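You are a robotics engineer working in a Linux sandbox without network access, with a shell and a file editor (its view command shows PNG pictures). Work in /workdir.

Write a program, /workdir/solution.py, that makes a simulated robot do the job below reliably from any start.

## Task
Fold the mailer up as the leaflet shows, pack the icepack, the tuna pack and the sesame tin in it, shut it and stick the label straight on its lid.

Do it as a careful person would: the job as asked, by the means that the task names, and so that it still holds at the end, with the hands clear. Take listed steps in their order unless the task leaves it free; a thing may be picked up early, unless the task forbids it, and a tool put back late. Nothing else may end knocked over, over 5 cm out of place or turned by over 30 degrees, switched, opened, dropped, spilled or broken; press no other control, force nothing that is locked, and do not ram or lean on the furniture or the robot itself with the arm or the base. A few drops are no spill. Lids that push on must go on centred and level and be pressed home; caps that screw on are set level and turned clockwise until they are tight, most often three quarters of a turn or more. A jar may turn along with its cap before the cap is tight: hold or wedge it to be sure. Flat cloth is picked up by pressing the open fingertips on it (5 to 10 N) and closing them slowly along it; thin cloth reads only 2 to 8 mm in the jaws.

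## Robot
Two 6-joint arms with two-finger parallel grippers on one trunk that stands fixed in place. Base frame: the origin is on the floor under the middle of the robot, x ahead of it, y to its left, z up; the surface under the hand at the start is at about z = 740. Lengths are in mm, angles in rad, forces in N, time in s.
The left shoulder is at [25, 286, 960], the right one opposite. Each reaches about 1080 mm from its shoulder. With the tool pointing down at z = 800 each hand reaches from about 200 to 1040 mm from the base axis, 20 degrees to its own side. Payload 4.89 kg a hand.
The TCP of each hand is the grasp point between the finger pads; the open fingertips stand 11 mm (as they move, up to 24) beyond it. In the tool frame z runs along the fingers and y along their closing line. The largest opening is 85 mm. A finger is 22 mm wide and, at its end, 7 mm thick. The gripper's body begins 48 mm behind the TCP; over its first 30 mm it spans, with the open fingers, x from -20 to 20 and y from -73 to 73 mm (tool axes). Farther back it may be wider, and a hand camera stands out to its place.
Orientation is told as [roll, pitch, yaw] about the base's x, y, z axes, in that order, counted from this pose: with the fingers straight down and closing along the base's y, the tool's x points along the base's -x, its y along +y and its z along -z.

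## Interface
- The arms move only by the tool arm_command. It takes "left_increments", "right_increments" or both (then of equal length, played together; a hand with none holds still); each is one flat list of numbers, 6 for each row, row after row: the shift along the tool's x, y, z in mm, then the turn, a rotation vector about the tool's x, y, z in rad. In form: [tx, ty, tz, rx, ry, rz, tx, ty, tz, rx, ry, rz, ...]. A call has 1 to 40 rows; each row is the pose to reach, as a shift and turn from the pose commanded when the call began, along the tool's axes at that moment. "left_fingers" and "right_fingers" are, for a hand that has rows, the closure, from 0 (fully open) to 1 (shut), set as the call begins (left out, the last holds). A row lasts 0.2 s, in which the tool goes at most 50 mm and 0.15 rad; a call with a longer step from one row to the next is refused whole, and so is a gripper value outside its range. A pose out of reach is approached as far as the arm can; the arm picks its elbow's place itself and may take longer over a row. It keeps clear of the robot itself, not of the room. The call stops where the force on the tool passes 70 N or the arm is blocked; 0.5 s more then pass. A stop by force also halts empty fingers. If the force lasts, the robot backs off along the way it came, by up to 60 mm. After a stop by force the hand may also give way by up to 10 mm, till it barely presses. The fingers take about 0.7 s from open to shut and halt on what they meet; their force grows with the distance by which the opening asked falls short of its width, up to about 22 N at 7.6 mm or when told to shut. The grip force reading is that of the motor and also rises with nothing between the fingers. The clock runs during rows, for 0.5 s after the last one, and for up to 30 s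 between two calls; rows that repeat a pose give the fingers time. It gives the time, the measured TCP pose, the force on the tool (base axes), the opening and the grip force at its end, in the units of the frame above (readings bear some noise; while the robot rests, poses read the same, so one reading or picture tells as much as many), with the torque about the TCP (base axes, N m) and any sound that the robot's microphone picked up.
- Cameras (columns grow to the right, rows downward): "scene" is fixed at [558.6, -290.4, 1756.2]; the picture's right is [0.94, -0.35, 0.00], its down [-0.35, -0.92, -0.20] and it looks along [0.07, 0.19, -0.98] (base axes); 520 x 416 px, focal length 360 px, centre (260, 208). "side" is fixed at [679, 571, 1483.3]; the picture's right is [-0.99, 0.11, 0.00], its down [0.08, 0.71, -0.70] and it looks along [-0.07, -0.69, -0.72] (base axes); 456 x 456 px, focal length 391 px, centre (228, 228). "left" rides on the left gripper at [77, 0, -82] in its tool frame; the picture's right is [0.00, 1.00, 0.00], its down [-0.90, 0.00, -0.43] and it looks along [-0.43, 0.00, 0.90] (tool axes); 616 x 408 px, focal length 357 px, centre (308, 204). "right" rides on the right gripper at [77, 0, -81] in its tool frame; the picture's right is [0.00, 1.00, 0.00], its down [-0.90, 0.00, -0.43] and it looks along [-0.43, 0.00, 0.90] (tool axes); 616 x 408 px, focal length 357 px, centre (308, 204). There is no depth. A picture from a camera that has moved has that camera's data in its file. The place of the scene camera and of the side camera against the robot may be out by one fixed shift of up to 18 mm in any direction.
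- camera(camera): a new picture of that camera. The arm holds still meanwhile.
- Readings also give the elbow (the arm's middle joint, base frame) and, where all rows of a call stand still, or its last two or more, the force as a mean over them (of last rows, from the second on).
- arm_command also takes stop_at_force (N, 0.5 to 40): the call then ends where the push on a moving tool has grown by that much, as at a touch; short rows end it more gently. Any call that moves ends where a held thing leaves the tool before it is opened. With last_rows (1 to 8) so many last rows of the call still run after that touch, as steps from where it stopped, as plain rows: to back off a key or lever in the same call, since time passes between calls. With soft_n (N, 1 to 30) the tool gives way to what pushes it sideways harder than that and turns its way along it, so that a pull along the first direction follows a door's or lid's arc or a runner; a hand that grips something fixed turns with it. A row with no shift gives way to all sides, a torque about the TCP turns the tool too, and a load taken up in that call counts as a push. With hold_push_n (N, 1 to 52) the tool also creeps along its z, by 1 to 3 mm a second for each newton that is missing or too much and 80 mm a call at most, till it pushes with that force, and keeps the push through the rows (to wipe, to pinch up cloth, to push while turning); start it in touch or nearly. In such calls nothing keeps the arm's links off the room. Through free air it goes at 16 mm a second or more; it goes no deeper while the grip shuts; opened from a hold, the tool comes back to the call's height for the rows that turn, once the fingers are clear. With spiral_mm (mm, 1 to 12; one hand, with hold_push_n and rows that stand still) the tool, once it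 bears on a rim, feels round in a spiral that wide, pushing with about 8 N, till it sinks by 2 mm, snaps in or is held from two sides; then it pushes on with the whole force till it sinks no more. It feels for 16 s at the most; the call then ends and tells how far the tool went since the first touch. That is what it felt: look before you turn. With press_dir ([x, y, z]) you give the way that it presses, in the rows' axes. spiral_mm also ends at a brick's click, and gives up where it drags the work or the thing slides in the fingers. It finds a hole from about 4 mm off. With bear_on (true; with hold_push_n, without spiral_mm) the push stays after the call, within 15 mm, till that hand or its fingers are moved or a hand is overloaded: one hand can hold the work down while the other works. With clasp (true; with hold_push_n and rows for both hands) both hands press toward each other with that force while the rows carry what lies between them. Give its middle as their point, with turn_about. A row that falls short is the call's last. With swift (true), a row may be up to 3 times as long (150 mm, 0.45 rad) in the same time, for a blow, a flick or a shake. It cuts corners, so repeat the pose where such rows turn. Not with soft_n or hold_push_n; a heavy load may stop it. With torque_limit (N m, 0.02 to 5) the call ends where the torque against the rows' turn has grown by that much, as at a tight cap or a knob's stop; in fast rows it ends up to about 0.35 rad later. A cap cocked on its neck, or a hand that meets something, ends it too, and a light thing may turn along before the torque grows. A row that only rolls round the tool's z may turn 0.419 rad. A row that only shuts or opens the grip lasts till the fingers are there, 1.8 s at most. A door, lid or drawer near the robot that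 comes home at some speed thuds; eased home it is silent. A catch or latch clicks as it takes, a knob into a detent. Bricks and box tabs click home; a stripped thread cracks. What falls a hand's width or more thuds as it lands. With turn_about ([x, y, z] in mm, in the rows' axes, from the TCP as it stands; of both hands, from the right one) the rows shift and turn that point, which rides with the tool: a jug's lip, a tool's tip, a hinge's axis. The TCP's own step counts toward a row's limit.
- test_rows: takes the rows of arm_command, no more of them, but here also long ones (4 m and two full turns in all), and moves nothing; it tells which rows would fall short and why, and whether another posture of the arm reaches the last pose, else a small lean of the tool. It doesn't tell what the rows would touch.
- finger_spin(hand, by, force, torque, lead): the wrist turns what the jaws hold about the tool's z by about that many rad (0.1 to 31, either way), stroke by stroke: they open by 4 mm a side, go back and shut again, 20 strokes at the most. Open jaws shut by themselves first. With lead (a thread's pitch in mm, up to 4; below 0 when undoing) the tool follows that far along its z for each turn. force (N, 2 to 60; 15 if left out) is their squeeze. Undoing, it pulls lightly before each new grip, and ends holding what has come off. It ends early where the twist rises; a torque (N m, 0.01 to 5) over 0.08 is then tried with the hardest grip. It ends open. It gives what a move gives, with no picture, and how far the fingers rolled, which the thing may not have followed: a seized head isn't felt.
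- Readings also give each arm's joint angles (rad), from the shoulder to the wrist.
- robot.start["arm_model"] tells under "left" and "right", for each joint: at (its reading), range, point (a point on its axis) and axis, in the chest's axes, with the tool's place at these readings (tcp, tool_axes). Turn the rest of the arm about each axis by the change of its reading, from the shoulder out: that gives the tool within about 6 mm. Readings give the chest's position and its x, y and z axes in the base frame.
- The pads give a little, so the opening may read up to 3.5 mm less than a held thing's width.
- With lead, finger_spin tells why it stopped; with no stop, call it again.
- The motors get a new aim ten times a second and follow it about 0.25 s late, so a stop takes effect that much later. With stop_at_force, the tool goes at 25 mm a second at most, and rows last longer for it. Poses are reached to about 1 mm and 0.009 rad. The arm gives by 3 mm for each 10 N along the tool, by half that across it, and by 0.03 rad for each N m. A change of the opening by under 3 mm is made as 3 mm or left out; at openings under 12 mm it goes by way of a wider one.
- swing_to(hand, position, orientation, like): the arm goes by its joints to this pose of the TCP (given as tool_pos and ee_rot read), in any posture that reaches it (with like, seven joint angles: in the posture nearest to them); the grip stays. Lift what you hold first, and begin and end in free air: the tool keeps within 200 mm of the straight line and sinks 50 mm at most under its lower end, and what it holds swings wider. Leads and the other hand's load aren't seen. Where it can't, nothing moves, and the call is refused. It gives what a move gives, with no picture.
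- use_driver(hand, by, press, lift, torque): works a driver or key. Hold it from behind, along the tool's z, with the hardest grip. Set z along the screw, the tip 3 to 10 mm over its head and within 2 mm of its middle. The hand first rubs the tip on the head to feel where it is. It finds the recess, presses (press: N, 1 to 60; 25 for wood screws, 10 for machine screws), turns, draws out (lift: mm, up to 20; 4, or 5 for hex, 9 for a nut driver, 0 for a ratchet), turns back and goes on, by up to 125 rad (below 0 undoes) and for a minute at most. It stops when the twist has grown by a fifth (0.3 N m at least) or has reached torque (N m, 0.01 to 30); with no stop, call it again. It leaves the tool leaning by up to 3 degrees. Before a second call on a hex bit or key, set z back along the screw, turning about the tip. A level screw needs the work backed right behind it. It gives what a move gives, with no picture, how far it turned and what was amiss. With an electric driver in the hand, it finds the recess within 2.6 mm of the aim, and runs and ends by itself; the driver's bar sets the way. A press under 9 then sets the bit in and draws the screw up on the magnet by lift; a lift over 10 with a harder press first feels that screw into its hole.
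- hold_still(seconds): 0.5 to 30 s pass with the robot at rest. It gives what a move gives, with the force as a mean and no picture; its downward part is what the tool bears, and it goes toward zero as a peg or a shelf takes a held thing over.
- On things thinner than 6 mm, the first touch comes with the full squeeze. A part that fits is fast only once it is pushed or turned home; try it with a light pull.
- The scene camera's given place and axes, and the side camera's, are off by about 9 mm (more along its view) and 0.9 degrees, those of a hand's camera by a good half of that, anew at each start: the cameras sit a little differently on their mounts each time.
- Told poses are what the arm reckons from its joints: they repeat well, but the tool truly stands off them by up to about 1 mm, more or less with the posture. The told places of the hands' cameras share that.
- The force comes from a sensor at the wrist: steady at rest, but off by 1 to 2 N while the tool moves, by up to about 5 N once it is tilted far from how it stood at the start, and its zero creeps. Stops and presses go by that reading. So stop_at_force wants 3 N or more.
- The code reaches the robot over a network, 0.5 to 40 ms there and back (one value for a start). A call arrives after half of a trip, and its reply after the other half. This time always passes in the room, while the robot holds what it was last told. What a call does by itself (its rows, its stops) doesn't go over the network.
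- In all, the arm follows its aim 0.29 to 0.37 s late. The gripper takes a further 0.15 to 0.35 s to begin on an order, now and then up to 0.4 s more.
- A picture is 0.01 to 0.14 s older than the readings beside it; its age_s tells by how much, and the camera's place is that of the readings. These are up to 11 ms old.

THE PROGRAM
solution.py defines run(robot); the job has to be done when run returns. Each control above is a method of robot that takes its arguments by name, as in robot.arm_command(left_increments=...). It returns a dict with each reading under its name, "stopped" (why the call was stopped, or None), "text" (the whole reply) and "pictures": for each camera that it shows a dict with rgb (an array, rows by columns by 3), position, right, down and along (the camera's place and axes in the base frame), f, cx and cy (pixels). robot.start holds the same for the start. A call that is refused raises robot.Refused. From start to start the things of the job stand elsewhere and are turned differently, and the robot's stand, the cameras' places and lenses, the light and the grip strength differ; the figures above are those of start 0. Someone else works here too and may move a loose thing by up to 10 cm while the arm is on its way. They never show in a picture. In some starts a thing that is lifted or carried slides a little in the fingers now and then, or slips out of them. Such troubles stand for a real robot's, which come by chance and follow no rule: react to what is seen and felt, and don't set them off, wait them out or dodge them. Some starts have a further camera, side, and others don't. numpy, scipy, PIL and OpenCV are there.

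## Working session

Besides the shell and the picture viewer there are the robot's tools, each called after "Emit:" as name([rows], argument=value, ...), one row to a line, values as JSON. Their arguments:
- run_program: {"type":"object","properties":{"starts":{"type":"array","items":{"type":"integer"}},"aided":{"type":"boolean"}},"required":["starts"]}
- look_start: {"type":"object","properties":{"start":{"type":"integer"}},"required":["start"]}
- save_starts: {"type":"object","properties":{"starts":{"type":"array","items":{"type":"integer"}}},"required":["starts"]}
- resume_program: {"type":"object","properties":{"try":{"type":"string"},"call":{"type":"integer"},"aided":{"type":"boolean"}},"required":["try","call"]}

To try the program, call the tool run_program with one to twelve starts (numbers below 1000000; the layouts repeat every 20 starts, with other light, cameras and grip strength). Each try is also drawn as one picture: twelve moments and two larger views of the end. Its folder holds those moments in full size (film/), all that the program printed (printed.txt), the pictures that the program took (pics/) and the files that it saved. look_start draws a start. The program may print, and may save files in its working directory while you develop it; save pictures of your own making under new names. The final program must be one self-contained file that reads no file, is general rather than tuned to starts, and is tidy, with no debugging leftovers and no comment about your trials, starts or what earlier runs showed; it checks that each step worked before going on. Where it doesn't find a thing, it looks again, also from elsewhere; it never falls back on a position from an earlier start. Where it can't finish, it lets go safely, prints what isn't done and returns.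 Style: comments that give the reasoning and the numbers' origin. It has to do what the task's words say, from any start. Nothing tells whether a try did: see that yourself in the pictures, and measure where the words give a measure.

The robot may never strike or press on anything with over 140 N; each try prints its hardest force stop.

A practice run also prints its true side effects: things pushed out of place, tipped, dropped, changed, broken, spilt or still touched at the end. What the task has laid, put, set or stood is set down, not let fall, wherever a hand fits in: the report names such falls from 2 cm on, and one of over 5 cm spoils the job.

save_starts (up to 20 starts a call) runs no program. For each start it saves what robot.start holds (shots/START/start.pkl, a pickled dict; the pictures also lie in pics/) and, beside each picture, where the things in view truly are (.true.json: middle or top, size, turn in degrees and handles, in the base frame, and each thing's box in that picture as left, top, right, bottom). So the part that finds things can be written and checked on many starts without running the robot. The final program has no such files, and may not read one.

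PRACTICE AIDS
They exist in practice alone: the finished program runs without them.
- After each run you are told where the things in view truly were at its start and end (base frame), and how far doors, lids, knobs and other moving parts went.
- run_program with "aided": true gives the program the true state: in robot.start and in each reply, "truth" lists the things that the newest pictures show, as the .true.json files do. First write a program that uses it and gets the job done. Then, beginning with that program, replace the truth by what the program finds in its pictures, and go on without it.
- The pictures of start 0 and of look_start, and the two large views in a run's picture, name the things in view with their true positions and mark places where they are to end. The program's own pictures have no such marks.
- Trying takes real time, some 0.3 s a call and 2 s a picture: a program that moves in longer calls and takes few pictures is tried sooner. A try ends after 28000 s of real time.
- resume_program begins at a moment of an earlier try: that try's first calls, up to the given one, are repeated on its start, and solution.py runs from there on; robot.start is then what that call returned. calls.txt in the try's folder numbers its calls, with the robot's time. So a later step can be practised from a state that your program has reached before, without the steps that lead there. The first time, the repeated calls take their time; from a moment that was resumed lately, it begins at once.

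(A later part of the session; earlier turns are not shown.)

```bash
cd /workdir; dev/sum 055; tail -80 runs/055_start25/log.txt | cut -c1-220
```

```text
#### runs/055_start20
#### runs/055_start21
== fold_side_wall right call 145 t 305.3
  look@172 seen=True misfit=0.0032 0.2s [511.5 -41.4   0.7] err[-0.5 -0.4 -0.3] front=78(90) rfe=79(90) rbe=83(89)
#### runs/055_start24
== fold_ears left call 109 t 238.5
  look@134 seen=True misfit=0.0003 0.2s [524.3   2.1   0.9] err[-0.7  0.1 -0.1] rfe=2(-11)
== fold_side_wall right call 173 t 359.4
  look@201 seen=True misfit=0.0041 0.2s [519.9   1.9   0.2] err[-0.1 -0.1  0.2] front=79(90) lbe=87(83) rfe=82(90) rbe=85(89) rt=91(87)
#### runs/055_start25
== fold_ears right call 100 t 210.5
  look@125 seen=True misfit=0.0013 0.2s [524.7  16.6   0.3] err[-0.3  0.6  0.3] lfe=-1(-11)
== fold_side_wall right call 155 t 315.1
  look@182 seen=True misfit=0.0029 0.3s [522.3  -6.3   0.1] err[-0.7  0.7  0.1] front=80(90) rfe=83(90) rbe=83(89)
== sesame tin left call 292 t 561.2
  !! SETBACK the sesame tin isn't in the fingers
  !! SETBACK the sesame tin isn't in the fingers
   378 pack:1348 t697 |l [-5 0 121] F[0 0 0] g40.9 HEARD thud, thud
  !! SETBACK the sesame tin isn't in the fingers
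  !! SETBACK the sesame tin was not found
  !! SETBACK the sesame tin was not found
  !! SETBACK the sesame tin was not found
  !! SETBACK the sesame tin was not found
Stopped: the sesame tin was not found. Not done: packing, shutting, labelling.
   364 pinch_front_wall:982 t670 |r [-55 70 108] F[-2 2 0] g57.7
  check_unmoved@365 support=142 moved 0.2 
   366 pinch_front_wall:984 t671 |r [-52 45 48] F[-1 1 -1] g57.7
   367 pinch_front_wall:985 t674 |r [-52 46 48] F[-2 1 0] g2.9
   368 pick_up:1302 t677 |l [0 19 143] F[1 1 0] g66.4
  sesame tin@369 [693.8 414.7  45. ] ([693.0, 417.0, 752.0], 20.0, 0)
   370 pick_up:1315 t680 |l [0 0 29] F[1 0 0] g66.4
   371 pick_up:1317 t683 |l [0 0 -4] F[1 0 0] g66.4
   372 pick_up:1320 t684 |l [0 0 10] F[1 0 -1] g66.4
   373 pick_up:1321 t686 |l [0 0 10] F[0 0 -1] g49.3
      moved: sesame tin [694.0, 417.0, 752.0] -160.0 -> [694.0, 417.0, 861.0] -156.0 tilt 0
   374 pick_up:1323 t689 |l [0 0 122] F[0 0 -1] g48.1
   375 pack:1348 t690 |l [167 -427 122] F[0 0 -1] g48.1
      moved: sesame tin [694.0, 417.0, 861.0] -156.0 -> [508.0, 422.0, 860.0] -157.0 tilt 0
   376 pack:1348 t692 |l [-20 -426 122] F[0 0 -1] g48.1
      moved: sesame tin [508.0, 422.0, 860.0] -157.0 -> [315.0, 212.0, 526.0] 122.0 tilt 82
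   377 pack:1348 t694 |l [-13 -219 122] F[0 0 0] g40.9 heldleft
   378 pack:1348 t697 |l [-5 0 121] F[0 0 0] g40.9 HEARD thud, thud
  !! SETBACK the sesame tin isn't in the fingers
   379 relax left None
   380 back_off:1601 t700 |l [-5 0 121] F[0 0 0] g52.8
   381 back_off:1602 t702 |l [-5 0 197] F[1 0 0] g52.8
   382 back_off:1603 t702 |l [-5 0 250] F[1 0 0] g52.8
   383 relax right None
   384 back_off:1601 t705 |r [-52 45 48] F[-2 1 0] g14.8
   385 back_off:1602 t707 |r [-51 71 116] F[-2 1 0] g14.8
   386 back_off:1603 t708 |r [-52 71 250] F[-1 2 -1] g14.8
   387 stand_by:863 t712 |l [-56 -150 280] F[-1 0 -2] g0.0 |r [-55 151 279] F[-1 2 -1] g0.0
  look@388 seen=True misfit=0.0001 0.1s [513.7  -7.4  -2.1] err[-0.3  0.6 -0.1] 
   390 is_packed:1362 t715 |l [-11 -10 176] F[1 1 0] g0.0
  sesame tin@391 None ([315.0, 212.0, 526.0], -58.0, 82)
   392 stand_by:863 t719 |l [-56 -151 280] F[-1 0 -3] g0.0 |r [-56 150 279] F[-2 2 -1] g0.0
   393 look_over_table:870 t721 |l [571 420 419] F[1 1 0] g0.0 |r [571 -100 419] F[-1 1 -1] g0.0
   396 look_over_table:870 t724 |l [571 180 420] F[1 0 -1] g0.0 |r [571 -340 419] F[-2 1 0] g0.0
  sesame tin@394 None ([315.0, 212.0, 526.0], -58.0, 82)
   399 stand_by:863 t726 |l [-56 -151 280] F[-1 -1 -2] g0.0 |r [-56 151 280] F[-1 2 -1] g0.0
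  look@400 seen=True misfit=0.0000 0.1s [513.5  -7.3  -2.1] err[-0.5  0.7 -0.1] 
  !! SETBACK the sesame tin was not found
   402 relax left None
   403 relax right None
   404 stand_by:863 t729 |l [-56 -151 280] F[-1 -1 -2] g0.0 |r [-56 151 280] F[-1 2 -1] g0.0
  look@405 seen=True misfit=0.0000 0.1s [513.5  -7.3  -2.1] err[-0.5  0.7 -0.1] 
   407 is_packed:1362 t733 |l [-11 -10 176] F[1 1 1] g0.0
  sesame tin@408 None ([315.0, 212.0, 526.0], -58.0, 82)
   409 stand_by:863 t736 |l [-56 -151 280] F[-1 0 -2] g0.0 |r [-56 151 280] F[-1 2 -1] g0.0
   410 look_over_table:870 t739 |l [571 420 420] F[1 0 -1] g0.0 |r [571 -100 419] F[-2 0 0] g0.0
   413 look_over_table:870 t741 |l [571 180 419] F[1 0 0] g0.0 |r [571 -341 419] F[-2 1 -1] g0.0
  sesame tin@411 None ([315.0, 212.0, 526.0], -58.0, 82)
   416 stand_by:863 t744 |l [-55 -151 280] F[-1 -1 -2] g0.0 |r [-56 151 280] F[-1 2 -1] g0.0
  look@417 seen=True misfit=0.0000 0.1s [513.3  -7.3  -2.1] err[-0.7  0.7 -0.1] 
  !! SETBACK the sesame tin was not found
   419 relax left None
   420 relax right None
   421 stand_by:863 t746 |l [-55 -151 280] F[-1 -1 -2] g0.0 |r [-56 151 280] F[-1 1 -1] g0.0
  look@422 seen=True misfit=0.0000 0.1s [513.3  -7.3  -2.1] err[-0.7  0.7 -0.1] 
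   424 is_packed:1362 t750 |l [-11 -11 176] F[1 1 0] g0.0
  sesame tin@425 None ([315.0, 212.0, 526.0], -58.0, 82)
   426 stand_by:863 t754 |l [-56 -151 280] F[-1 0 -2] g0.0 |r [-56 151 280] F[-1 1 -1] g0.0
   427 look_over_table:870 t756 |l [572 420 420] F[0 1 -1] g0.0 |r [571 -100 420] F[-2 1 0] g0.0
   430 look_over_table:870 t758 |l [572 180 419] F[0 1 -1] g0.0 |r [571 -340 419] F[-1 1 -1] g0.0
  sesame tin@428 None ([315.0, 212.0, 526.0], -58.0, 82)
   433 stand_by:863 t761 |l [-56 -151 280] F[-1 0 -2] g0.0 |r [-56 151 280] F[-1 2 -1] g0.0
  look@434 seen=True misfit=0.0001 0.1s [513.6  -7.2  -2.1] err[-0.4  0.8 -0.1] 
  !! SETBACK the sesame tin was not found
   436 relax left None
   437 relax right None
   438 stand_by:863 t764 |l [-56 -151 280] F[0 0 -2] g0.0 |r [-56 151 280] F[-1 2 -1] g0.0
  look@439 seen=True misfit=0.0001 0.1s [513.6  -7.2  -2.1] err[-0.4  0.8 -0.1] 
   441 is_packed:1362 t768 |l [-11 -10 176] F[1 0 0] g0.0
  sesame tin@442 None ([315.0, 212.0, 526.0], -58.0, 82)
   443 stand_by:863 t772 |l [-56 -150 280] F[0 -1 -3] g0.0 |r [-56 151 280] F[-2 2 -1] g0.0
   444 look_over_table:870 t774 |l [572 421 420] F[2 1 -1] g0.0 |r [571 -100 419] F[-2 1 0] g0.0
   447 look_over_table:870 t776 |l [571 180 419] F[1 1 -1] g0.0 |r [571 -340 420] F[-1 1 1] g0.0
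  sesame tin@445 None ([315.0, 212.0, 526.0], -58.0, 82)
   450 stand_by:863 t779 |l [-56 -151 280] F[0 0 -2] g0.0 |r [-56 151 280] F[-1 2 -1] g0.0
  look@451 seen=True misfit=0.0001 0.1s [513.6  -7.5  -2.1] err[-0.4  0.5 -0.1] 
  !! SETBACK the sesame tin was not found
   453 relax left None
   454 relax right None
Stopped: the sesame tin was not found. Not done: packing, shutting, labelling.
```

View /workdir/runs/055_start20/film.png

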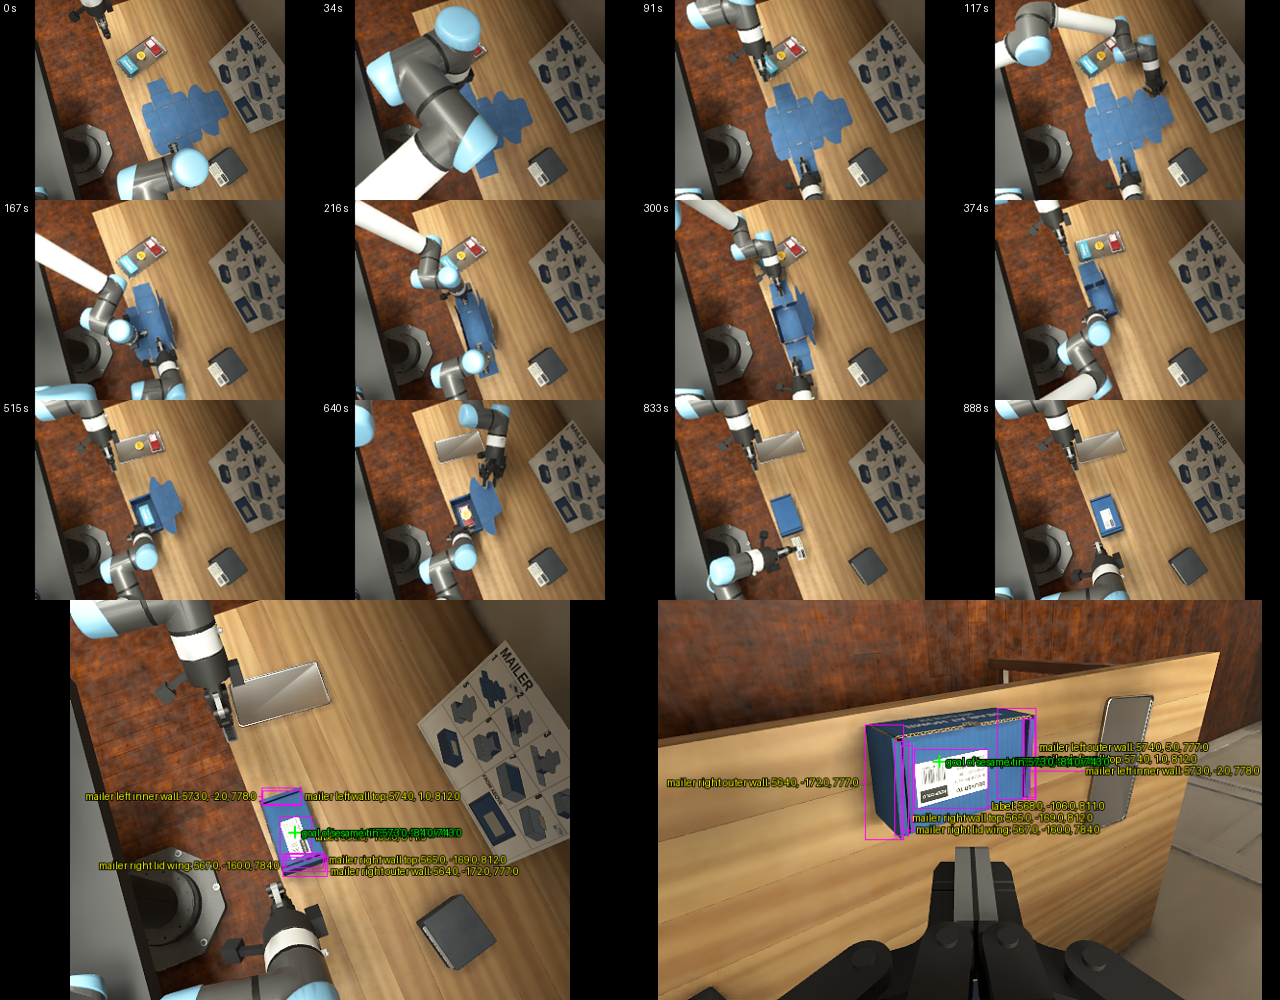

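View /workdir/runs/055_start25/film.png

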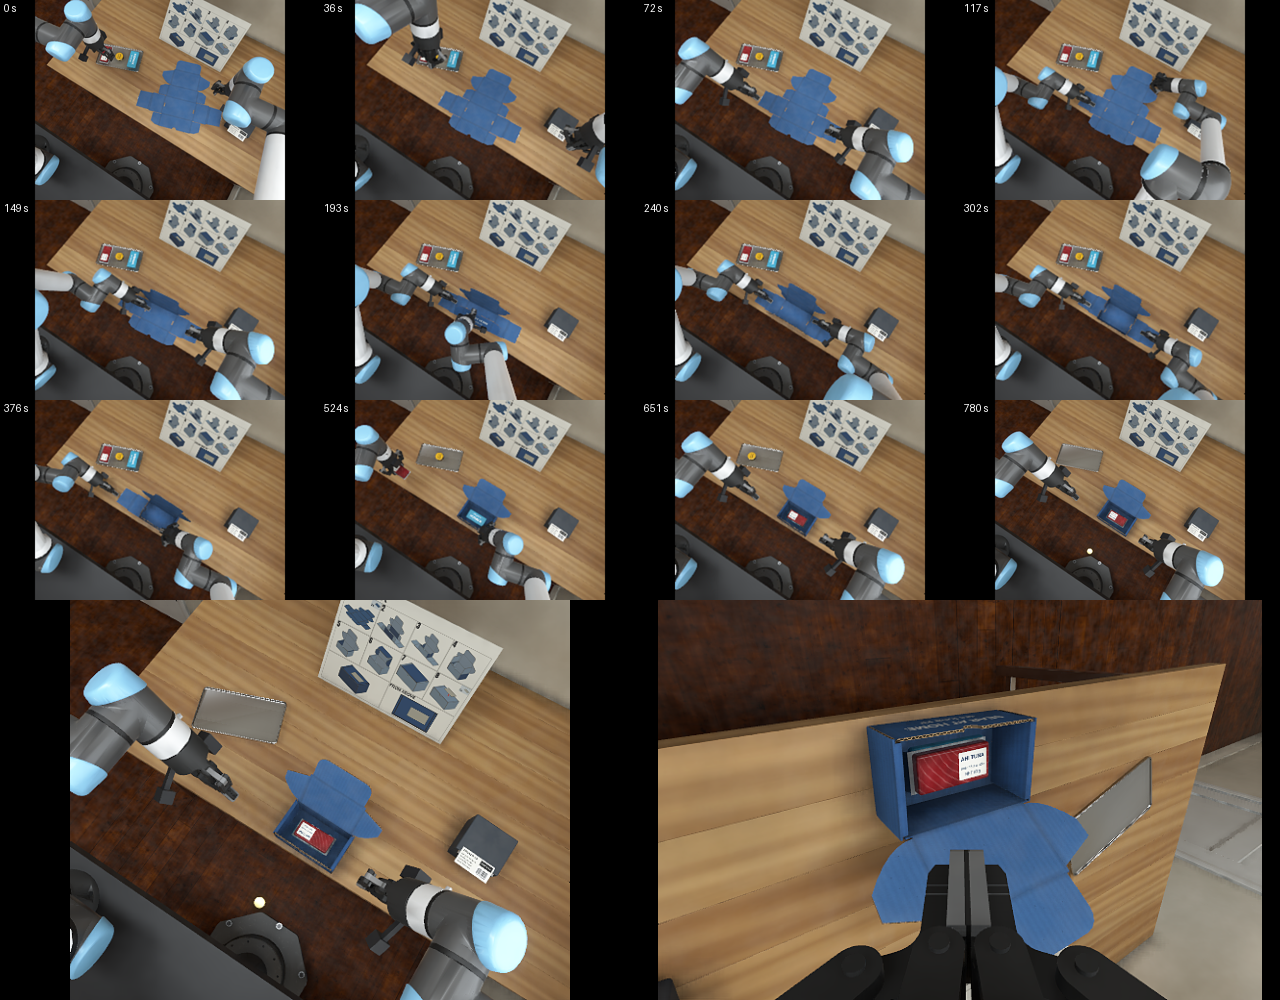

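```bash
cd /workdir && grep -n "moved:\|^==" runs/055_start20/log.txt | cut -c1-200 | head -80
```

```text
15:      moved: mailer [672.0, -151.0, 742.0] -91.0 -> [584.0, -144.0, 742.0] -95.0 tilt 0
42:== fold_back_wall left call 36 t 85.6
74:== fold_front_wall left call 67 t 146.7
108:== fold_ears left call 100 t 210.2
114:      moved: mailer [584.0, -144.0, 742.0] -95.0 -> [574.0, -159.0, 742.0] -90.0 tilt 0
136:== fold_ears right call 126 t 256.7
142:      moved: mailer [574.0, -159.0, 742.0] -90.0 -> [572.0, -123.0, 742.0] -95.0 tilt 0
167:== fold_side_wall right call 155 t 314.0
173:      moved: mailer [573.0, -120.0, 742.0] -95.0 -> [570.0, -1.0, 743.0] -90.0 tilt 1
174:      moved: icepack [584.0, 214.0, 752.0] 107.0 -> [593.0, 304.0, 752.0] 85.0 tilt 0
175:      moved: tuna pack [743.0, 262.0, 752.0] 107.0 -> [759.0, 289.0, 752.0] 85.0 tilt 0
176:      moved: sesame tin [664.0, 238.0, 752.0] 107.0 -> [676.0, 297.0, 752.0] 85.0 tilt 0
179:      moved: mailer [570.0, -1.0, 742.0] -90.0 -> [570.0, 1.0, 755.0] -90.0 tilt 8
182:      moved: mailer [570.0, 1.0, 754.0] -90.0 -> [570.0, 0.0, 742.0] -90.0 tilt 1
203:== fold_side_wall left call 184 t 365.5
209:      moved: mailer [572.0, 0.0, 742.0] -90.0 -> [570.0, -221.0, 742.0] -85.0 tilt 0
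234:== bend_lid_back left call 213 t 420.7
240:      moved: mailer [571.0, -221.0, 742.0] -86.0 -> [569.0, -81.0, 742.0] -90.0 tilt 0
250:== icepack left call 227 t 450.6
259:      moved: goods tray [664.0, 238.0, 744.0] 107.0 -> [676.0, 299.0, 744.0] 84.0 tilt 0
264:      moved: icepack [595.0, 306.0, 752.0] 84.0 -> [594.0, 306.0, 864.0] 84.0 tilt 0
267:      moved: icepack [595.0, 306.0, 864.0] 84.0 -> [553.0, 314.0, 852.0] 90.0 tilt 17
270:      moved: icepack [553.0, 314.0, 852.0] 90.0 -> [566.0, -78.0, 852.0] 90.0 tilt 17
272:      moved: icepack [566.0, -78.0, 852.0] 90.0 -> [571.0, -78.0, 784.0] 90.0 tilt 17
274:      moved: icepack [571.0, -78.0, 784.0] 90.0 -> [571.0, -78.0, 766.0] 90.0 tilt 17
277:      moved: icepack [570.0, -78.0, 769.0] 90.0 -> [570.0, -75.0, 751.0] 90.0 tilt 0
289:== tuna pack left call 259 t 507.5
302:      moved: tuna pack [760.0, 290.0, 752.0] 85.0 -> [760.0, 290.0, 865.0] 85.0 tilt 0
306:      moved: tuna pack [760.0, 290.0, 865.0] 85.0 -> [555.0, 292.0, 864.0] 90.0 tilt 0
308:      moved: tuna pack [555.0, 292.0, 864.0] 90.0 -> [565.0, -80.0, 864.0] 90.0 tilt 0
310:      moved: tuna pack [565.0, -80.0, 864.0] 90.0 -> [571.0, -80.0, 796.0] 90.0 tilt 0
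312:      moved: tuna pack [571.0, -80.0, 796.0] 90.0 -> [571.0, -80.0, 771.0] 90.0 tilt 0
331:== sesame tin left call 300 t 571.9
344:      moved: sesame tin [679.0, 299.0, 752.0] 85.0 -> [679.0, 298.0, 864.0] 85.0 tilt 0
348:      moved: sesame tin [679.0, 298.0, 863.0] 85.0 -> [559.0, 301.0, 863.0] 83.0 tilt 0
350:      moved: sesame tin [559.0, 301.0, 863.0] 83.0 -> [565.0, -80.0, 864.0] 83.0 tilt 0
352:      moved: sesame tin [565.0, -80.0, 864.0] 83.0 -> [570.0, -80.0, 794.0] 83.0 tilt 0
367:== fold_tuck_flap left call 332 t 627.9
383:== fold_wing left call 348 t 658.7
410:== fold_wing right call 374 t 711.3
437:== shut_lid right call 400 t 763.1
467:== stick_label right call 430 t 816.8
473:      moved: label [756.0, -445.0, 821.0] -79.0 -> [738.0, -448.0, 894.0] -79.0 tilt 42
475:      moved: label [738.0, -448.0, 894.0] -79.0 -> [564.0, -254.0, 896.0] -93.0 tilt 43
479:      moved: label [564.0, -253.0, 896.0] -93.0 -> [573.0, -105.0, 866.0] -93.0 tilt 42
483:      moved: label [573.0, -105.0, 866.0] -93.0 -> [574.0, -106.0, 833.0] -93.0 tilt 42
485:      moved: label [574.0, -106.0, 833.0] -93.0 -> [569.0, -107.0, 818.0] -93.0 tilt 5
```

```bash
cd /workdir && awk '/^== icepack/{p=1} p' runs/055_start25/log.txt | head -150 | cut -c1-170
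```

```text
== icepack left call 224 t 437.4
   225 pinch_front_wall:982 t441 |r [-55 70 109] F[-2 2 0] g58.0
  check_unmoved@226 support=150 moved 0.1 
   227 pinch_front_wall:984 t443 |r [-52 45 48] F[-1 2 -1] g58.0
   228 pinch_front_wall:985 t445 |r [-52 45 48] F[-1 2 0] g2.9
   229 pick_up:1302 t449 |l [1 19 142] F[1 1 1] g67.9
  icepack@230 [742.1 297.1  19.1] ([742.0, 299.0, 752.0], 19.0, 0)
   231 pick_up:1315 t454 |l [0 -36 29] F[-1 -1 0] g67.9
   232 pick_up:1317 t457 |l [0 -37 -1] F[0 0 1] g67.9 touch
   233 pick_up:1320 t458 |l [0 -37 10] F[-1 -1 0] g67.9
   234 pick_up:1321 t460 |l [0 -37 10] F[-1 -1 0] g51.9
      moved: icepack [742.0, 298.0, 752.0] -160.0 -> [741.0, 299.0, 864.0] -160.0 tilt 0
   235 pick_up:1323 t462 |l [1 -38 122] F[-1 0 -1] g51.9
   236 pack:1348 t463 |l [182 -294 121] F[0 1 -1] g51.9
   237 relax left None
      moved: icepack [741.0, 299.0, 864.0] -160.0 -> [504.0, 249.0, 853.0] 90.0 tilt 17
   238 pack:1348 t468 |l [-20 -291 122] F[0 0 -1] g51.9
      moved: icepack [504.0, 249.0, 853.0] 90.0 -> [516.0, -4.0, 853.0] 90.0 tilt 17
   239 pack:1348 t470 |l [-5 -37 122] F[0 -1 -1] g51.9
      moved: icepack [516.0, -4.0, 853.0] 90.0 -> [521.0, -4.0, 784.0] 90.0 tilt 17
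   240 pack:1348 t472 |l [0 -38 53] F[1 0 0] g51.9
      moved: icepack [521.0, -4.0, 784.0] 90.0 -> [521.0, -4.0, 766.0] 90.0 tilt 17
   241 pack:1350 t475 |l [0 -38 35] F[0 0 0] g51.9 touch
   242 pack:1351 t476 |l [0 -38 38] F[0 0 -1] g51.9
      moved: icepack [521.0, -4.0, 769.0] 90.0 -> [520.0, -1.0, 751.0] 90.0 tilt 0
   243 pack:1352 t478 |l [0 -38 38] F[0 0 0] g56.3
   244 relax left None
   245 pack:1354 t480 |l [-10 -39 167] F[0 0 0] g56.3
   246 release_front_wall:997 t482 |r [-52 45 48] F[-2 2 -1] g29.9
   247 release_front_wall:998 t483 |r [-52 79 108] F[-1 2 -1] g29.9
   248 relax right None
   249 stand_by:863 t487 |l [-55 -151 280] F[-1 0 -2] g0.0 |r [-56 150 280] F[-2 2 -2] g0.0
  look@250 seen=True misfit=0.0000 0.1s [518.9  -6.3  -0.8] err[-1.1  0.7  0.2] 
   252 is_packed:1362 t491 |l [-11 -10 176] F[1 0 1] g0.0
  icepack@253 [519.2   2.6 -90. ] ([520.0, -1.0, 751.0], -90.0, 0)
   254 stand_by:863 t495 |l [-55 -150 280] F[-1 -1 -2] g0.0 |r [-56 151 280] F[-2 3 -1] g0.0
== tuna pack left call 254 t 494.9
   255 pinch_front_wall:982 t498 |r [-55 70 108] F[-2 2 -1] g58.3
  check_unmoved@256 support=143 moved 0.2 
   257 pinch_front_wall:984 t500 |r [-52 45 48] F[-2 2 -1] g58.3
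   258 pinch_front_wall:985 t503 |r [-52 45 48] F[-2 2 -1] g2.9
   259 pick_up:1302 t506 |l [0 19 143] F[1 1 1] g64.7
  tuna pack@260 [687.2 453.7  19.1] ([687.0, 455.0, 752.0], 19.0, 0)
   261 pick_up:1315 t511 |l [0 0 29] F[0 0 0] g64.7
   262 pick_up:1317 t514 |l [0 0 -3] F[0 0 0] g64.7
   263 pick_up:1320 t515 |l [-1 0 10] F[0 1 -1] g64.7
   264 pick_up:1321 t517 |l [-1 0 11] F[0 0 -1] g48.1
      moved: tuna pack [687.0, 454.0, 752.0] -161.0 -> [687.0, 454.0, 864.0] -161.0 tilt 0
   265 pick_up:1323 t519 |l [0 0 122] F[0 0 -1] g48.1
   266 pack:1348 t520 |l [162 -462 122] F[0 0 -1] g48.1
      moved: tuna pack [687.0, 454.0, 864.0] -161.0 -> [506.0, 457.0, 864.0] 89.0 tilt 0
   267 pack:1348 t524 |l [-19 -462 123] F[0 0 -1] g48.1
      moved: tuna pack [506.0, 457.0, 864.0] 89.0 -> [514.0, -6.0, 864.0] 89.0 tilt 0
   268 pack:1348 t529 |l [-5 0 122] F[0 0 -1] g48.1
      moved: tuna pack [514.0, -6.0, 864.0] 89.0 -> [519.0, -6.0, 795.0] 89.0 tilt 0
   269 pack:1348 t530 |l [1 0 54] F[0 0 -1] g48.1
      moved: tuna pack [519.0, -6.0, 795.0] 89.0 -> [519.0, -6.0, 770.0] 89.0 tilt 0
   270 pack:1350 t534 |l [0 0 28] F[0 1 -1] g48.1 touch
   271 pack:1351 t535 |l [0 0 30] F[1 0 -1] g48.1
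   272 pack:1352 t536 |l [0 0 30] F[0 1 0] g51.9
   273 relax left None
   274 pack:1354 t540 |l [-10 0 168] F[0 0 0] g51.9
   275 release_front_wall:997 t541 |r [-52 45 48] F[-2 2 -1] g29.9
   276 release_front_wall:998 t542 |r [-52 80 108] F[-1 2 -1] g29.9
   277 relax right None
   278 stand_by:863 t546 |l [-55 -151 280] F[-1 0 -3] g0.0 |r [-56 151 280] F[-1 2 -1] g0.0
  look@279 seen=True misfit=0.0000 0.1s [516.9  -6.4  -1.2] err[-1.1  0.6 -0.2] 
   281 is_packed:1362 t550 |l [-11 -11 176] F[1 1 0] g0.0
  tuna pack@282 None ([519.0, -6.0, 767.0], -90.0, 0)
   283 stand_by:863 t554 |l [-56 -151 280] F[-1 0 -2] g0.0 |r [-56 151 280] F[-1 2 -1] g0.0
   284 look_over_table:870 t556 |l [572 420 420] F[1 0 0] g0.0 |r [571 -100 419] F[-1 0 -1] g0.0
   287 look_over_table:870 t558 |l [572 180 420] F[1 1 0] g0.0 |r [572 -340 419] F[-1 0 0] g0.0
  tuna pack@285 [519.5  -2.7 -90. ] ([519.0, -6.0, 767.0], -90.0, 0)
   290 stand_by:863 t561 |l [-56 -151 280] F[0 0 -2] g0.0 |r [-56 151 280] F[-2 2 0] g0.0
  look@291 seen=True misfit=0.0000 0.1s [517.3  -6.6  -1.2] err[-0.7  0.4 -0.2] 
== sesame tin left call 292 t 561.2
   293 pinch_front_wall:982 t565 |r [-55 70 108] F[-1 1 -1] g58.3
  check_unmoved@294 support=143 moved 0.1 
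   295 pinch_front_wall:984 t566 |r [-51 45 48] F[-2 2 -1] g58.3
   296 pinch_front_wall:985 t569 |r [-51 45 48] F[-2 2 -1] g2.9
   297 pick_up:1302 t573 |l [0 19 142] F[1 1 1] g66.4
  sesame tin@298 [715.8 374.7  45. ] ([714.0, 377.0, 752.0], 19.0, 0)
      moved: sesame tin [714.0, 377.0, 752.0] -161.0 -> [685.0, 418.0, 752.0] -160.0 tilt 0
   299 pick_up:1315 t575 |l [0 0 29] F[0 0 0] g66.4
   300 pick_up:1317 t578 |l [1 0 -4] F[1 0 0] g66.4
   301 pick_up:1320 t580 |l [0 0 10] F[0 0 -1] g66.4
   302 pick_up:1321 t582 |l [0 0 10] F[0 0 -1] g42.3
   303 pick_up:1323 t583 |l [0 0 122] F[0 1 -1] g42.3
   304 pack:1348 t584 |l [191 -385 122] F[0 0 -1] g42.3
  !! SETBACK the sesame tin isn't in the fingers
   305 relax left None
   306 back_off:1601 t587 |l [191 -385 122] F[0 0 -1] g54.5
   307 back_off:1602 t589 |l [190 -385 198] F[0 0 0] g54.5
   308 back_off:1603 t590 |l [190 -385 250] F[0 0 0] g54.5
   309 relax right None
   310 back_off:1601 t592 |r [-51 45 48] F[-1 2 -1] g14.8
   311 back_off:1602 t594 |r [-51 71 116] F[-2 2 -1] g14.8
   312 back_off:1603 t595 |r [-51 71 250] F[-2 2 -1] g14.8
   313 stand_by:863 t599 |l [-56 -150 279] F[-1 0 -3] g0.0 |r [-56 151 280] F[-1 1 -1] g0.0
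  look@314 seen=True misfit=0.0000 0.2s [516.3  -6.6  -1.4] err[-0.7  1.4 -0.4] 
   316 is_packed:1362 t602 |l [-11 -10 175] F[1 1 0] g0.0
  sesame tin@317 None ([685.0, 418.0, 752.0], 20.0, 0)
   318 stand_by:863 t606 |l [-55 -151 280] F[-1 0 -2] g0.0 |r [-56 151 280] F[-2 2 -1] g0.0
   319 look_over_table:870 t609 |l [571 420 420] F[1 0 0] g0.0 |r [571 -100 419] F[-2 1 0] g0.0
   322 look_over_table:870 t611 |l [571 180 420] F[0 0 0] g0.0 |r [571 -341 419] F[-1 1 0] g0.0
  sesame tin@320 [681.8 416.9 -90. ] ([685.0, 418.0, 752.0], 20.0, 0)
   325 stand_by:863 t614 |l [-56 -151 280] F[-1 -1 -2] g0.0 |r [-56 151 280] F[-1 2 -1] g0.0
  look@326 seen=True misfit=0.0000 0.1s [516.1  -6.6  -1.4] err[-0.9  1.4 -0.4] 
   328 pinch_front_wall:982 t617 |r [-54 69 108] F[-1 2 -2] g58.3
  check_unmoved@329 support=144 moved 0.3 
   330 pinch_front_wall:984 t619 |r [-51 45 49] F[0 2 -1] g58.3
   331 pinch_front_wall:985 t621 |r [-51 45 49] F[-1 1 -1] g2.9
   332 pick_up:1302 t625 |l [0 19 143] F[1 1 1] g66.1
  sesame tin@333 [684.3 415.8 -90. ] ([685.0, 418.0, 752.0], 20.0, 0)
   334 pick_up:1315 t627 |l [1 0 30] F[0 0 0] g66.1
   335 pick_up:1317 t630 |l [1 0 -4] F[0 0 0] g66.1
   336 pick_up:1320 t632 |l [0 0 10] F[0 0 0] g66.1
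   337 pick_up:1321 t634 |l [0 0 10] F[0 0 0] g49.3
   338 pick_up:1323 t635 |l [0 0 123] F[0 0 -1] g41.5 heldleft
   339 pick_up:1323 t636 |l [0 0 122] F[1 0 0] g41.5
   340 pack:1348 t637 |l [158 -426 122] F[0 0 0] g41.5
  !! SETBACK the sesame tin isn't in the fingers
   341 relax left None
   342 back_off:1601 t640 |l [158 -426 122] F[0 0 0] g53.6
   343 back_off:1602 t641 |l [158 -426 197] F[1 0 -1] g53.6
   344 back_off:1603 t642 |l [158 -426 250] F[0 0 0] g53.6
   345 relax right None
   346 back_off:1601 t645 |r [-51 45 49] F[-1 1 -1] g14.8
   347 back_off:1602 t647 |r [-51 70 117] F[-2 2 -1] g14.8
   348 back_off:1603 t648 |r [-51 70 251] F[-1 2 -1] g14.8
   349 stand_by:863 t651 |l [-56 -151 280] F[-1 0 -2] g0.0 |r [-56 151 280] F[-2 2 -2] g0.0
  look@350 seen=True misfit=0.0000 0.1s [514.9  -6.9  -1.7] err[-1.1  1.1  0.3] 
   352 is_packed:1362 t655 |l [-11 -11 176] F[1 1 0] g0.0
  sesame tin@353 None ([693.0, 417.0, 752.0], 20.0, 0)
   354 stand_by:863 t659 |l [-56 -151 280] F[-1 0 -2] g0.0 |r [-56 151 280] F[-2 1 0] g0.0
   355 look_over_table:870 t661 |l [571 420 420] F[1 0 0] g0.0 |r [571 -100 419] F[-1 1 0] g0.0
   358 look_over_table:870 t663 |l [571 180 420] F[2 0 -1] g0.0 |r [571 -340 419] F[-2 0 0] g0.0
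  sesame tin@356 [693.2 415.  -90. ] ([693.0, 417.0, 752.0], 20.0, 0)
   361 stand_by:863 t666 |l [-56 -150 280] F[-1 -1 -3] g0.0 |r [-56 151 280] F[-1 2 0] g0.0
  look@362 seen=True misfit=0.0000 0.1s [514.9  -6.9  -1.7] err[-1.1  1.1  0.3] 
   364 pinch_front_wall:982 t670 |r [-55 70 108] F[-2 2 0] g57.7
  check_unmoved@365 support=142 moved 0.2 
   366 pinch_front_wall:984 t671 |r [-52 45 48] F[-1 1 -1] g57.7
   367 pinch_front_wall:985 t674 |r [-52 46 48] F[-2 1 0] g2.9
   368 pick_up:1302 t677 |l [0 19 143] F[1 1 0] g66.4
  sesame tin@369 [693.8 414.7  45. ] ([693.0, 417.0, 752.0], 20.0, 0)
   370 pick_up:1315 t680 |l [0 0 29] F[1 0 0] g66.4
   371 pick_up:1317 t683 |l [0 0 -4] F[1 0 0] g66.4
   372 pick_up:1320 t684 |l [0 0 10] F[1 0 -1] g66.4
   373 pick_up:1321 t686 |l [0 0 10] F[0 0 -1] g49.3
```

```bash
cd /workdir && for d in runs/05[2345]*; do [ -f $d/log.txt ] || continue; echo "## $d"; grep -h -A3 "pick_up:.* F" $d/log.txt | grep -E "pick_up.*\[.* (9|1[0-3]|12[0-9])\] |moved.*86[0-9]\.0\] .* tilt" | awk '{printf "%s\n", $0}' | sed -E 's/ +[0-9]+ pick_up:[0-9]+ t[0-9]+ \|l//; s/ +moved: ([a-z ]+) \[[^]]*\] [-0-9.]+ ->/ \1/' | grep -v "g6" | tr '\n' ';' | cut -c1-900; echo; done
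```

```text
## runs/052_start20

## runs/052_start22
 [-1 -37 10] F[0 0 1] g51.9; icepack [629.0, 493.0, 864.0] -127.0 tilt 0; [-1 -37 122] F[0 0 0] g51.9; icepack [487.0, 492.0, 853.0] -90.0 tilt 17; [0 0 10] F[0 1 1] g48.0; tuna pack [497.0, 592.0, 863.0] -127.0 tilt 0; [0 0 122] F[0 0 0] g48.0; tuna pack [501.0, 19.0, 865.0] -91.0 tilt 0; [1 0 10] F[0 1 1] g49.3; sesame tin [564.0, 543.0, 864.0] -127.0 tilt 0; [0 0 122] F[0 0 0] g49.3; sesame tin [487.0, 543.0, 864.0] -127.0 tilt 0;

## runs/052_start32

## runs/052_start37
 [0 -37 10] F[1 0 -1] g52.0; icepack [575.0, 483.0, 864.0] -90.0 tilt 0; [0 -37 122] F[0 0 -1] g52.0; icepack [483.0, 491.0, 852.0] -90.0 tilt 17; [0 0 11] F[0 0 0] g48.4; [0 0 122] F[0 0 0] g37.7 STOP stopped in row 5 (left hand): the held thing left the tool; the comman; [0 0 122] F[0 0 0] g40.3; [0 0 10] F[0 0 0] g48.1; tuna pack [413.0, 485.0, 863.0] -94.0 tilt 0; [0 0 121] F[1 0 -1] g48.1; tuna pack [483.0, 485.0, 864.0] -89.0 tilt 0; [2 0 12] F[0 -1 -1] g48.9; sesame tin [495.0, 484.0, 864.0] -91.0 tilt 0; [1 0 124] F[0 -1 0] g48.9; sesame tin [497.0, 20.0, 862.0] -91.0 tilt 0;

## runs/053_start20

## runs/054_start20
 [0 -37 10] F[0 0 1] g52.2; icepack [585.0, 215.0, 864.0] 107.0 tilt 0; [0 -38 122] F[0 1 0] g52.2; icepack [515.0, 216.0, 853.0] 95.0 tilt 17;

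## runs/054_start29
 [0 -37 9] F[0 -1 0] g52.0; icepack [868.0, 521.0, 864.0] -33.0 tilt 0; [0 -38 121] F[1 -1 0] g52.0; icepack [594.0, 526.0, 854.0] -94.0 tilt 17; [-1 -1 127] F[1 0 -1] g40.3; [-1 0 11] F[0 0 -1] g48.1; tuna pack [778.0, 385.0, 864.0] -34.0 tilt 0; [0 -1 122] F[1 0 -1] g48.1; tuna pack [586.0, 399.0, 863.0] -94.0 tilt 1; [0 -1 11] F[0 -1 0] g49.1; sesame tin [824.0, 452.0, 864.0] -33.0 tilt 1; [0 -1 122] F[0 -1 -1] g49.1; sesame tin [589.0, 468.0, 863.0] -38.0 tilt 1;

## runs/054_start32
 [-1 -37 10] F[0 -1 0] g51.8; icepack [678.0, 362.0, 864.0] 178.0 tilt 0; [-1 -38 121] F[-1 0 -1] g51.8; icepack [609.0, 327.0, 853.0] 89.0 tilt 17; [-1 0 10] F[-1 0 1] g47.9; tuna pack [683.0, 527.0, 864.0] 179.0 tilt 0; [-1 0 123] F[-1 0 -1] g47.9; tuna pack [615.0, 528.0, 864.0] 89.0 tilt 0; [0 0 10] F[0 1 0] g49.7; sesame tin [681.0, 445.0, 863.0] 178.0 tilt 0; [-1 0 121] F[0 1 0] g49.7; sesame tin [617.0, 446.0, 864.0] 177.0 tilt 0;

## runs/054_start35
 [0 -37 10] F[0 1 0] g52.1; icepack [931.0, 334.0, 864.0] -148.0 tilt 0; [0 -37 121] F[0 1 -1] g52.1; icepack [622.0, 285.0, 851.0] 88.0 tilt 18; [0 0 11] F[0 1 0] g47.9; tuna pack [843.0, 474.0, 864.0] -148.0 tilt 0; [0 0 123] F[0 0 -1] g47.9; tuna pack [630.0, 483.0, 863.0] 88.0 tilt 0; [0 0 10] F[1 0 0] g41.7; [0 0 122] F[0 0 0] g41.7; [0 0 10] F[1 1 0] g49.3; sesame tin [862.0, 452.0, 864.0] -146.0 tilt 0; [0 0 122] F[1 0 0] g49.3; sesame tin [630.0, 463.0, 865.0] -149.0 tilt 0;

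## runs/055_start20
 [0 -37 10] F[0 0 0] g52.2; icepack [594.0, 306.0, 864.0] 84.0 tilt 0; [0 -37 121] F[0 1 -1] g52.2; icepack [553.0, 314.0, 852.0] 90.0 tilt 17; [-1 0 10] F[0 0 0] g48.1; tuna pack [760.0, 290.0, 865.0] 85.0 tilt 0; [-1 0 122] F[-1 0 -2] g48.1; tuna pack [555.0, 292.0, 864.0] 90.0 tilt 0; [0 0 10] F[-1 0 1] g49.2; sesame tin [679.0, 298.0, 864.0] 85.0 tilt 0; [0 0 122] F[0 1 -1] g49.2; sesame tin [559.0, 301.0, 863.0] 83.0 tilt 0;

## runs/055_start21
 [-1 -37 10] F[0 -2 -1] g52.0; icepack [756.0, 193.0, 864.0] -156.0 tilt 0; [0 -37 122] F[0 -1 -2] g52.0; icepack [489.0, 172.0, 853.0] 91.0 tilt 17; [0 0 10] F[0 -1 -1] g47.9; tuna pack [688.0, 344.0, 864.0] -156.0 tilt 0; [0 0 122] F[0 -1 -3] g47.9; tuna pack [487.0, 343.0, 863.0] 91.0 tilt 0; [0 0 10] F[-1 0 -1] g49.1; sesame tin [723.0, 269.0, 864.0] -155.0 tilt 0; [0 0 122] F[-2 -1 -2] g49.1; sesame tin [487.0, 269.0, 863.0] -155.0 tilt 0;

## runs/055_start24
 [-1 -37 10] F[-1 1 1] g52.6; icepack [689.0, 543.0, 864.0] -6.0 tilt 0; [-1 -38 122] F[-1 1 -1] g52.6; icepack [501.0, 513.0, 853.0] -89.0 tilt 17; [0 0 10] F[-1 0 0] g47.9; tuna pack [672.0, 378.0, 864.0] -6.0 tilt 0; [0 0 122] F[-1 0 -1] g47.9; tuna pack [501.0, 377.0, 864.0] -90.0 tilt 0; [0 0 10] F[0 1 0] g49.3; sesame tin [682.0, 461.0, 864.0] -6.0 tilt 0; [0 0 122] F[0 1 0] g49.3; sesame tin [502.0, 463.0, 864.0] -6.0 tilt 0;

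## runs/055_start25
 [0 -37 10] F[-1 -1 0] g51.9; icepack [741.0, 299.0, 864.0] -160.0 tilt 0; [1 -38 122] F[-1 0 -1] g51.9; icepack [504.0, 249.0, 853.0] 90.0 tilt 17; [-1 0 11] F[0 0 -1] g48.1; tuna pack [687.0, 454.0, 864.0] -161.0 tilt 0; [0 0 122] F[0 0 -1] g48.1; tuna pack [506.0, 457.0, 864.0] 89.0 tilt 0; [0 0 10] F[0 0 -1] g42.3; [0 0 122] F[0 1 -1] g42.3; [0 0 10] F[0 0 0] g49.3; [0 0 123] F[0 0 -1] g41.5 heldleft; [0 0 122] F[1 0 0] g41.5; [0 0 10] F[0 0 -1] g49.3; sesame tin [694.0, 417.0, 861.0] -156.0 tilt 0; [0 0 122] F[0 0 -1] g48.1; sesame tin [508.0, 422.0, 860.0] -157.0 tilt 0;
```

```bash
cd /workdir && cat dev/tail.py; ls runs/055_start25 runs/055_start25/film; sed -n '330,340p;366,380p' runs/055_start25/calls.txt | cut -c1-400
```

```text
# ================================================================ development only
import sys, pickle, traceback, time
np.set_printoptions(suppress=True, linewidth=200, precision=1)
TRUE_NAME = {"front": "front wall", "back": "back wall", "lid": "lid", "tuck": "tuck flap"}
for _s in ("left", "right"):
    for _m, _n in (("front ear", "front ear"), ("back ear", "back ear"), ("outer", "outer wall"), ("top", "wall top"), ("inner", "inner wall"), ("wing", "lid wing")):
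        TRUE_NAME[f"{_s} {_m}"] = f"{_s} {_n}"
def short(n): return n if " " not in n else "".join(w[0] for w in n.split())
class Dev:
    T, calls, records, job, clock = {}, 0, [], None, 0
class Spy:
    def __init__(s, robot): s.r, s.start, s.Refused = robot, robot.start, robot.Refused; s.note(robot.start)
    def note(s, r):
        for t in r.get("truth", []):
            old = Dev.T.get(t["name"])
            if old and t["name"] in ("mailer", "icepack", "tuna pack", "sesame tin", "label", "goods tray", "label feeder") and np.linalg.norm(np.subtract(old["centre"], t["centre"])) > 12:
                print("      moved:", t["name"], old["centre"], old["yaw"], "->", t["centre"], t["yaw"], "tilt", t["tilt"])
            Dev.T[t["name"]] = t
        Dev.clock = r.get("clock", Dev.clock)
        return r
    def camera(s, camera):
        Dev.calls += 1; r = s.note(s.r.camera(camera=camera)); r["pictures"][camera]["call"] = Dev.calls; return r
    def swing_to(s, **a):
        Dev.calls += 1; r = s.note(s.r.swing_to(**a)); print(f"   {Dev.calls} relax {a['hand']}", r.get("stopped")); return r
    def arm_command(s, **a):
        Dev.calls += 1; r = s.note(s.r.arm_command(**a)); f = sys._getframe()
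        while not isinstance(f.f_locals.get("self"), Job) and f.f_code.co_name != "DEV_RUN": f = f.f_back
        o = f"   {Dev.calls} {f.f_code.co_name}:{f.f_lineno} t{r['clock']:.0f}"; j = Dev.job; keep, j.arms.readings = j.arms.readings, r
        for h in j.arms.hands.values():
            if h.side + "_increments" in a: o += f" |{h.side[0]} {h.point().round().astype(int)} F{h.force.round().astype(int)} g{h.gap:.1f}"
        j.arms.readings = keep
        now = {t["name"]: t for t in r.get("truth", [])}
        for n, tn in TRUE_NAME.items():
            v = now.get("mailer " + tn, {}).get("now")
            if v is not None and abs(v - Dev.shown.get(n, 0)) > 2: o += f" {short(n)}={v:.0f}"; Dev.shown[n] = v
        if r["stopped"]: o += " touch" if "changed by as much" in r["stopped"] else " heldleft" if "held thing left" in r["stopped"] else " STOP " + r["stopped"][:120]
        if r.get("heard"): o += f" HEARD {r['heard']}"
        print(re.sub(r"(?<=\S) +", " ", o).replace("[ ", "[")); return r
Dev.shown = {}
def true_mailer():
    if "mailer" not in Dev.T: return None
    t = Dev.T["mailer"]
    return Mailer(Place(*t["centre"][:2], wrap(t["yaw"] + 90)), {n: Dev.T["mailer " + tn]["now"] for n, tn in TRUE_NAME.items() if "mailer " + tn in Dev.T})
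_View = View.__init__
def _init(s, camera, picture, mount): _View(s, camera, picture, mount); s.call = picture.get("call")
View.__init__ = _init
def plain(m): return m and (tuple(m.place), dict(m.folds), tuple(m.tilt))
def record(kind, views, **k):
    Dev.records.append(dict(kind=kind, views=[(v.call, v.camera, v.mount.copy()) for v in views], truth=dict(Dev.T), **k))
def compare(m):
    t = true_mailer()
    if not t: return f"{np.array(m.place)} " + " ".join(f"{short(n)}={a:.0f}" for n, a in m.folds.items())
    return f"{np.array(m.place)} err{np.subtract(m.place, t.place)} " + " ".join(f"{short(n)}={m.folds.get(n, 0):.0f}({a:.0f})" for n, a in t.folds.items() if abs(m.folds.get(n, 0) - a) > 4)
_locate = Job.locate
def locate(s, views, expected):
    record("locate", views, before=plain(s.mailer), expected=expected); t0 = time.time()
    m, seen = _locate(s, views, expected)
    print(f"  look@{views[0].call} seen={seen} misfit={mismatch(views, m):.4f} {time.time() - t0:.1f}s", compare(m))
    if TRUST_TRUTH:
        t = true_mailer()
        if m.place.distance(t.place) > 3.5: m = m._replace(place=t.place)
        m = m._replace(folds={n: t.folds.get(n, a) if abs(t.folds.get(n, a) - a) > 4 else a for n, a in m.folds.items()}); seen = True
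    return m, seen
Job.locate = locate
_fit = fit_mailer
def fit_mailer(views, guess, loose=None, mounts=None):
    m, n = _fit(views, guess, loose, mounts); who = sys._getframe(1).f_code.co_name
    if who not in ("locate", "<lambda>"):
        record(who, views, before=plain(guess)); print(f"  {who}@{views[0].call} support={n}", compare(m) if who != "check_unmoved" else f"moved {m.place.distance(guess.place):.1f}", mounts or "")
    return m, n
_good = find_good
def find_good(views, good, top):
    p = _good(views, good, top); t = Dev.T.get(good.name); record("good", views, good=good.name, top=top)
    print(f"  {good.name}@{views[0].call}", p and np.array(p), t and (t["centre"], wrap(t["yaw"], 180), t["tilt"])); return p
_label = fit_label
def fit_label(views, middle, axes, spread):
    m, a, n = _label(views, middle, axes, spread); t = Dev.T.get("label"); record("label", views, middle=middle, axes=axes, spread=spread)
    print(f"  label@{views[0].call} {m} shift{(m - middle) @ axes} yaw {np.degrees(np.arctan2(-a[0, 1], a[1, 1])):.1f} support {n:.2f}", t and (t["centre"], t["yaw"] + 90, t["tilt"])); return m, a, n
_achieve = Job.achieve
def achieve(s, side, action, *a, **k):
    print("==", getattr(action, "__name__", None) or action.args[0].name, side, "call", Dev.calls, "t", Dev.clock); _achieve(s, side, action, *a, **k)
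Job.achieve = achieve
def _setback(s, *a): Exception.__init__(s, *a); print("  !! SETBACK", *a)
Setback.__init__ = _setback
_job = Job.__init__
def _jinit(s, robot): Dev.job = s; _job(s, robot)
Job.__init__ = _jinit
_best = Room.best_place
def best_place(s, sweeps, now):
    p, m = _best(s, sweeps, now); print("  best place", np.array(p), round(m, 1), "edge", s.edge); return p, m
Room.best_place = best_place
_run = run
def run(robot):
    keep, sys.stdout = sys.stdout, open("log.txt", "w")
    try: (DEV_RUN or _run)(Spy(robot))
    except Exception: traceback.print_exc(file=sys.stdout)
    finally:
        sys.stdout.close(); sys.stdout = keep; pickle.dump(Dev.records, open("records.pkl", "wb"))
        lines = open("log.txt").read().split("\n"); print("\n".join([l for l in lines if "SETBACK" in l][:6] + lines[-2:-1])[:900])
DEV_RUN = None
def resumed(robot, side, mounts=None, place=None, folds=None):
    j = Job(robot)
    for c in ("scene",): robot.camera(c)
    t = true_mailer(); j.mailer = Mailer(Place(*place) if place else t.place, {n: a for n, a in {**t.folds, **(folds or {})}.items() if abs(a) > 5})
    for h, m in (mounts or {}).items(): j.arms.hands[h].mount[:] = m
    j.goods = {g: Place(*Dev.T[g.name]["centre"][:2], Dev.T[g.name]["yaw"]) if g.name in Dev.T else None for g in GOODS}
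    if "label" in Dev.T: j.label = Place(*Dev.T["label"]["centre"][:2], Dev.T["label"]["yaw"] + 90)
    class Still:
        def best_place(s, sweeps, now): return now, 0
    j.room = Still(); j.take_sides(side)
    for h in j.arms.hands.values(): h.loaded = np.linalg.norm(h.force) > 6
    return j
def tell(*names): print("    >>", {n: Dev.T["mailer " + TRUE_NAME[n]]["now"] for n in names})
runs/055_start25:
calls.txt
film
film.png
log.txt
pics
printed.txt
records.pkl
solution.py

runs/055_start25/film:
00_0s.png
01_36s.png
02_72s.png
03_117s.png
04_149s.png
05_193s.png
06_240s.png
07_302s.png
08_376s.png
09_524s.png
10_651s.png
11_780s.png
330 619.0 s arm_command
331 621.4 s arm_command
332 625.0 s arm_command
333 625.0 s camera
334 627.4 s arm_command
335 630.2 s arm_command
336 631.8 s arm_command
337 633.8 s arm_command
338 635.4 s arm_command
339 636.2 s arm_command
340 637.2 s arm_command
366 671.4 s arm_command
367 673.8 s arm_command
368 677.4 s arm_command
369 677.4 s camera
370 679.8 s arm_command
371 682.6 s arm_command
372 684.2 s arm_command
373 686.4 s arm_command
374 688.6 s arm_command
375 689.6 s arm_command
376 692.2 s arm_command
377 694.5 s arm_command
378 697.3 s arm_command
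379 698.1 s swing_to
380 699.9 s arm_command
```

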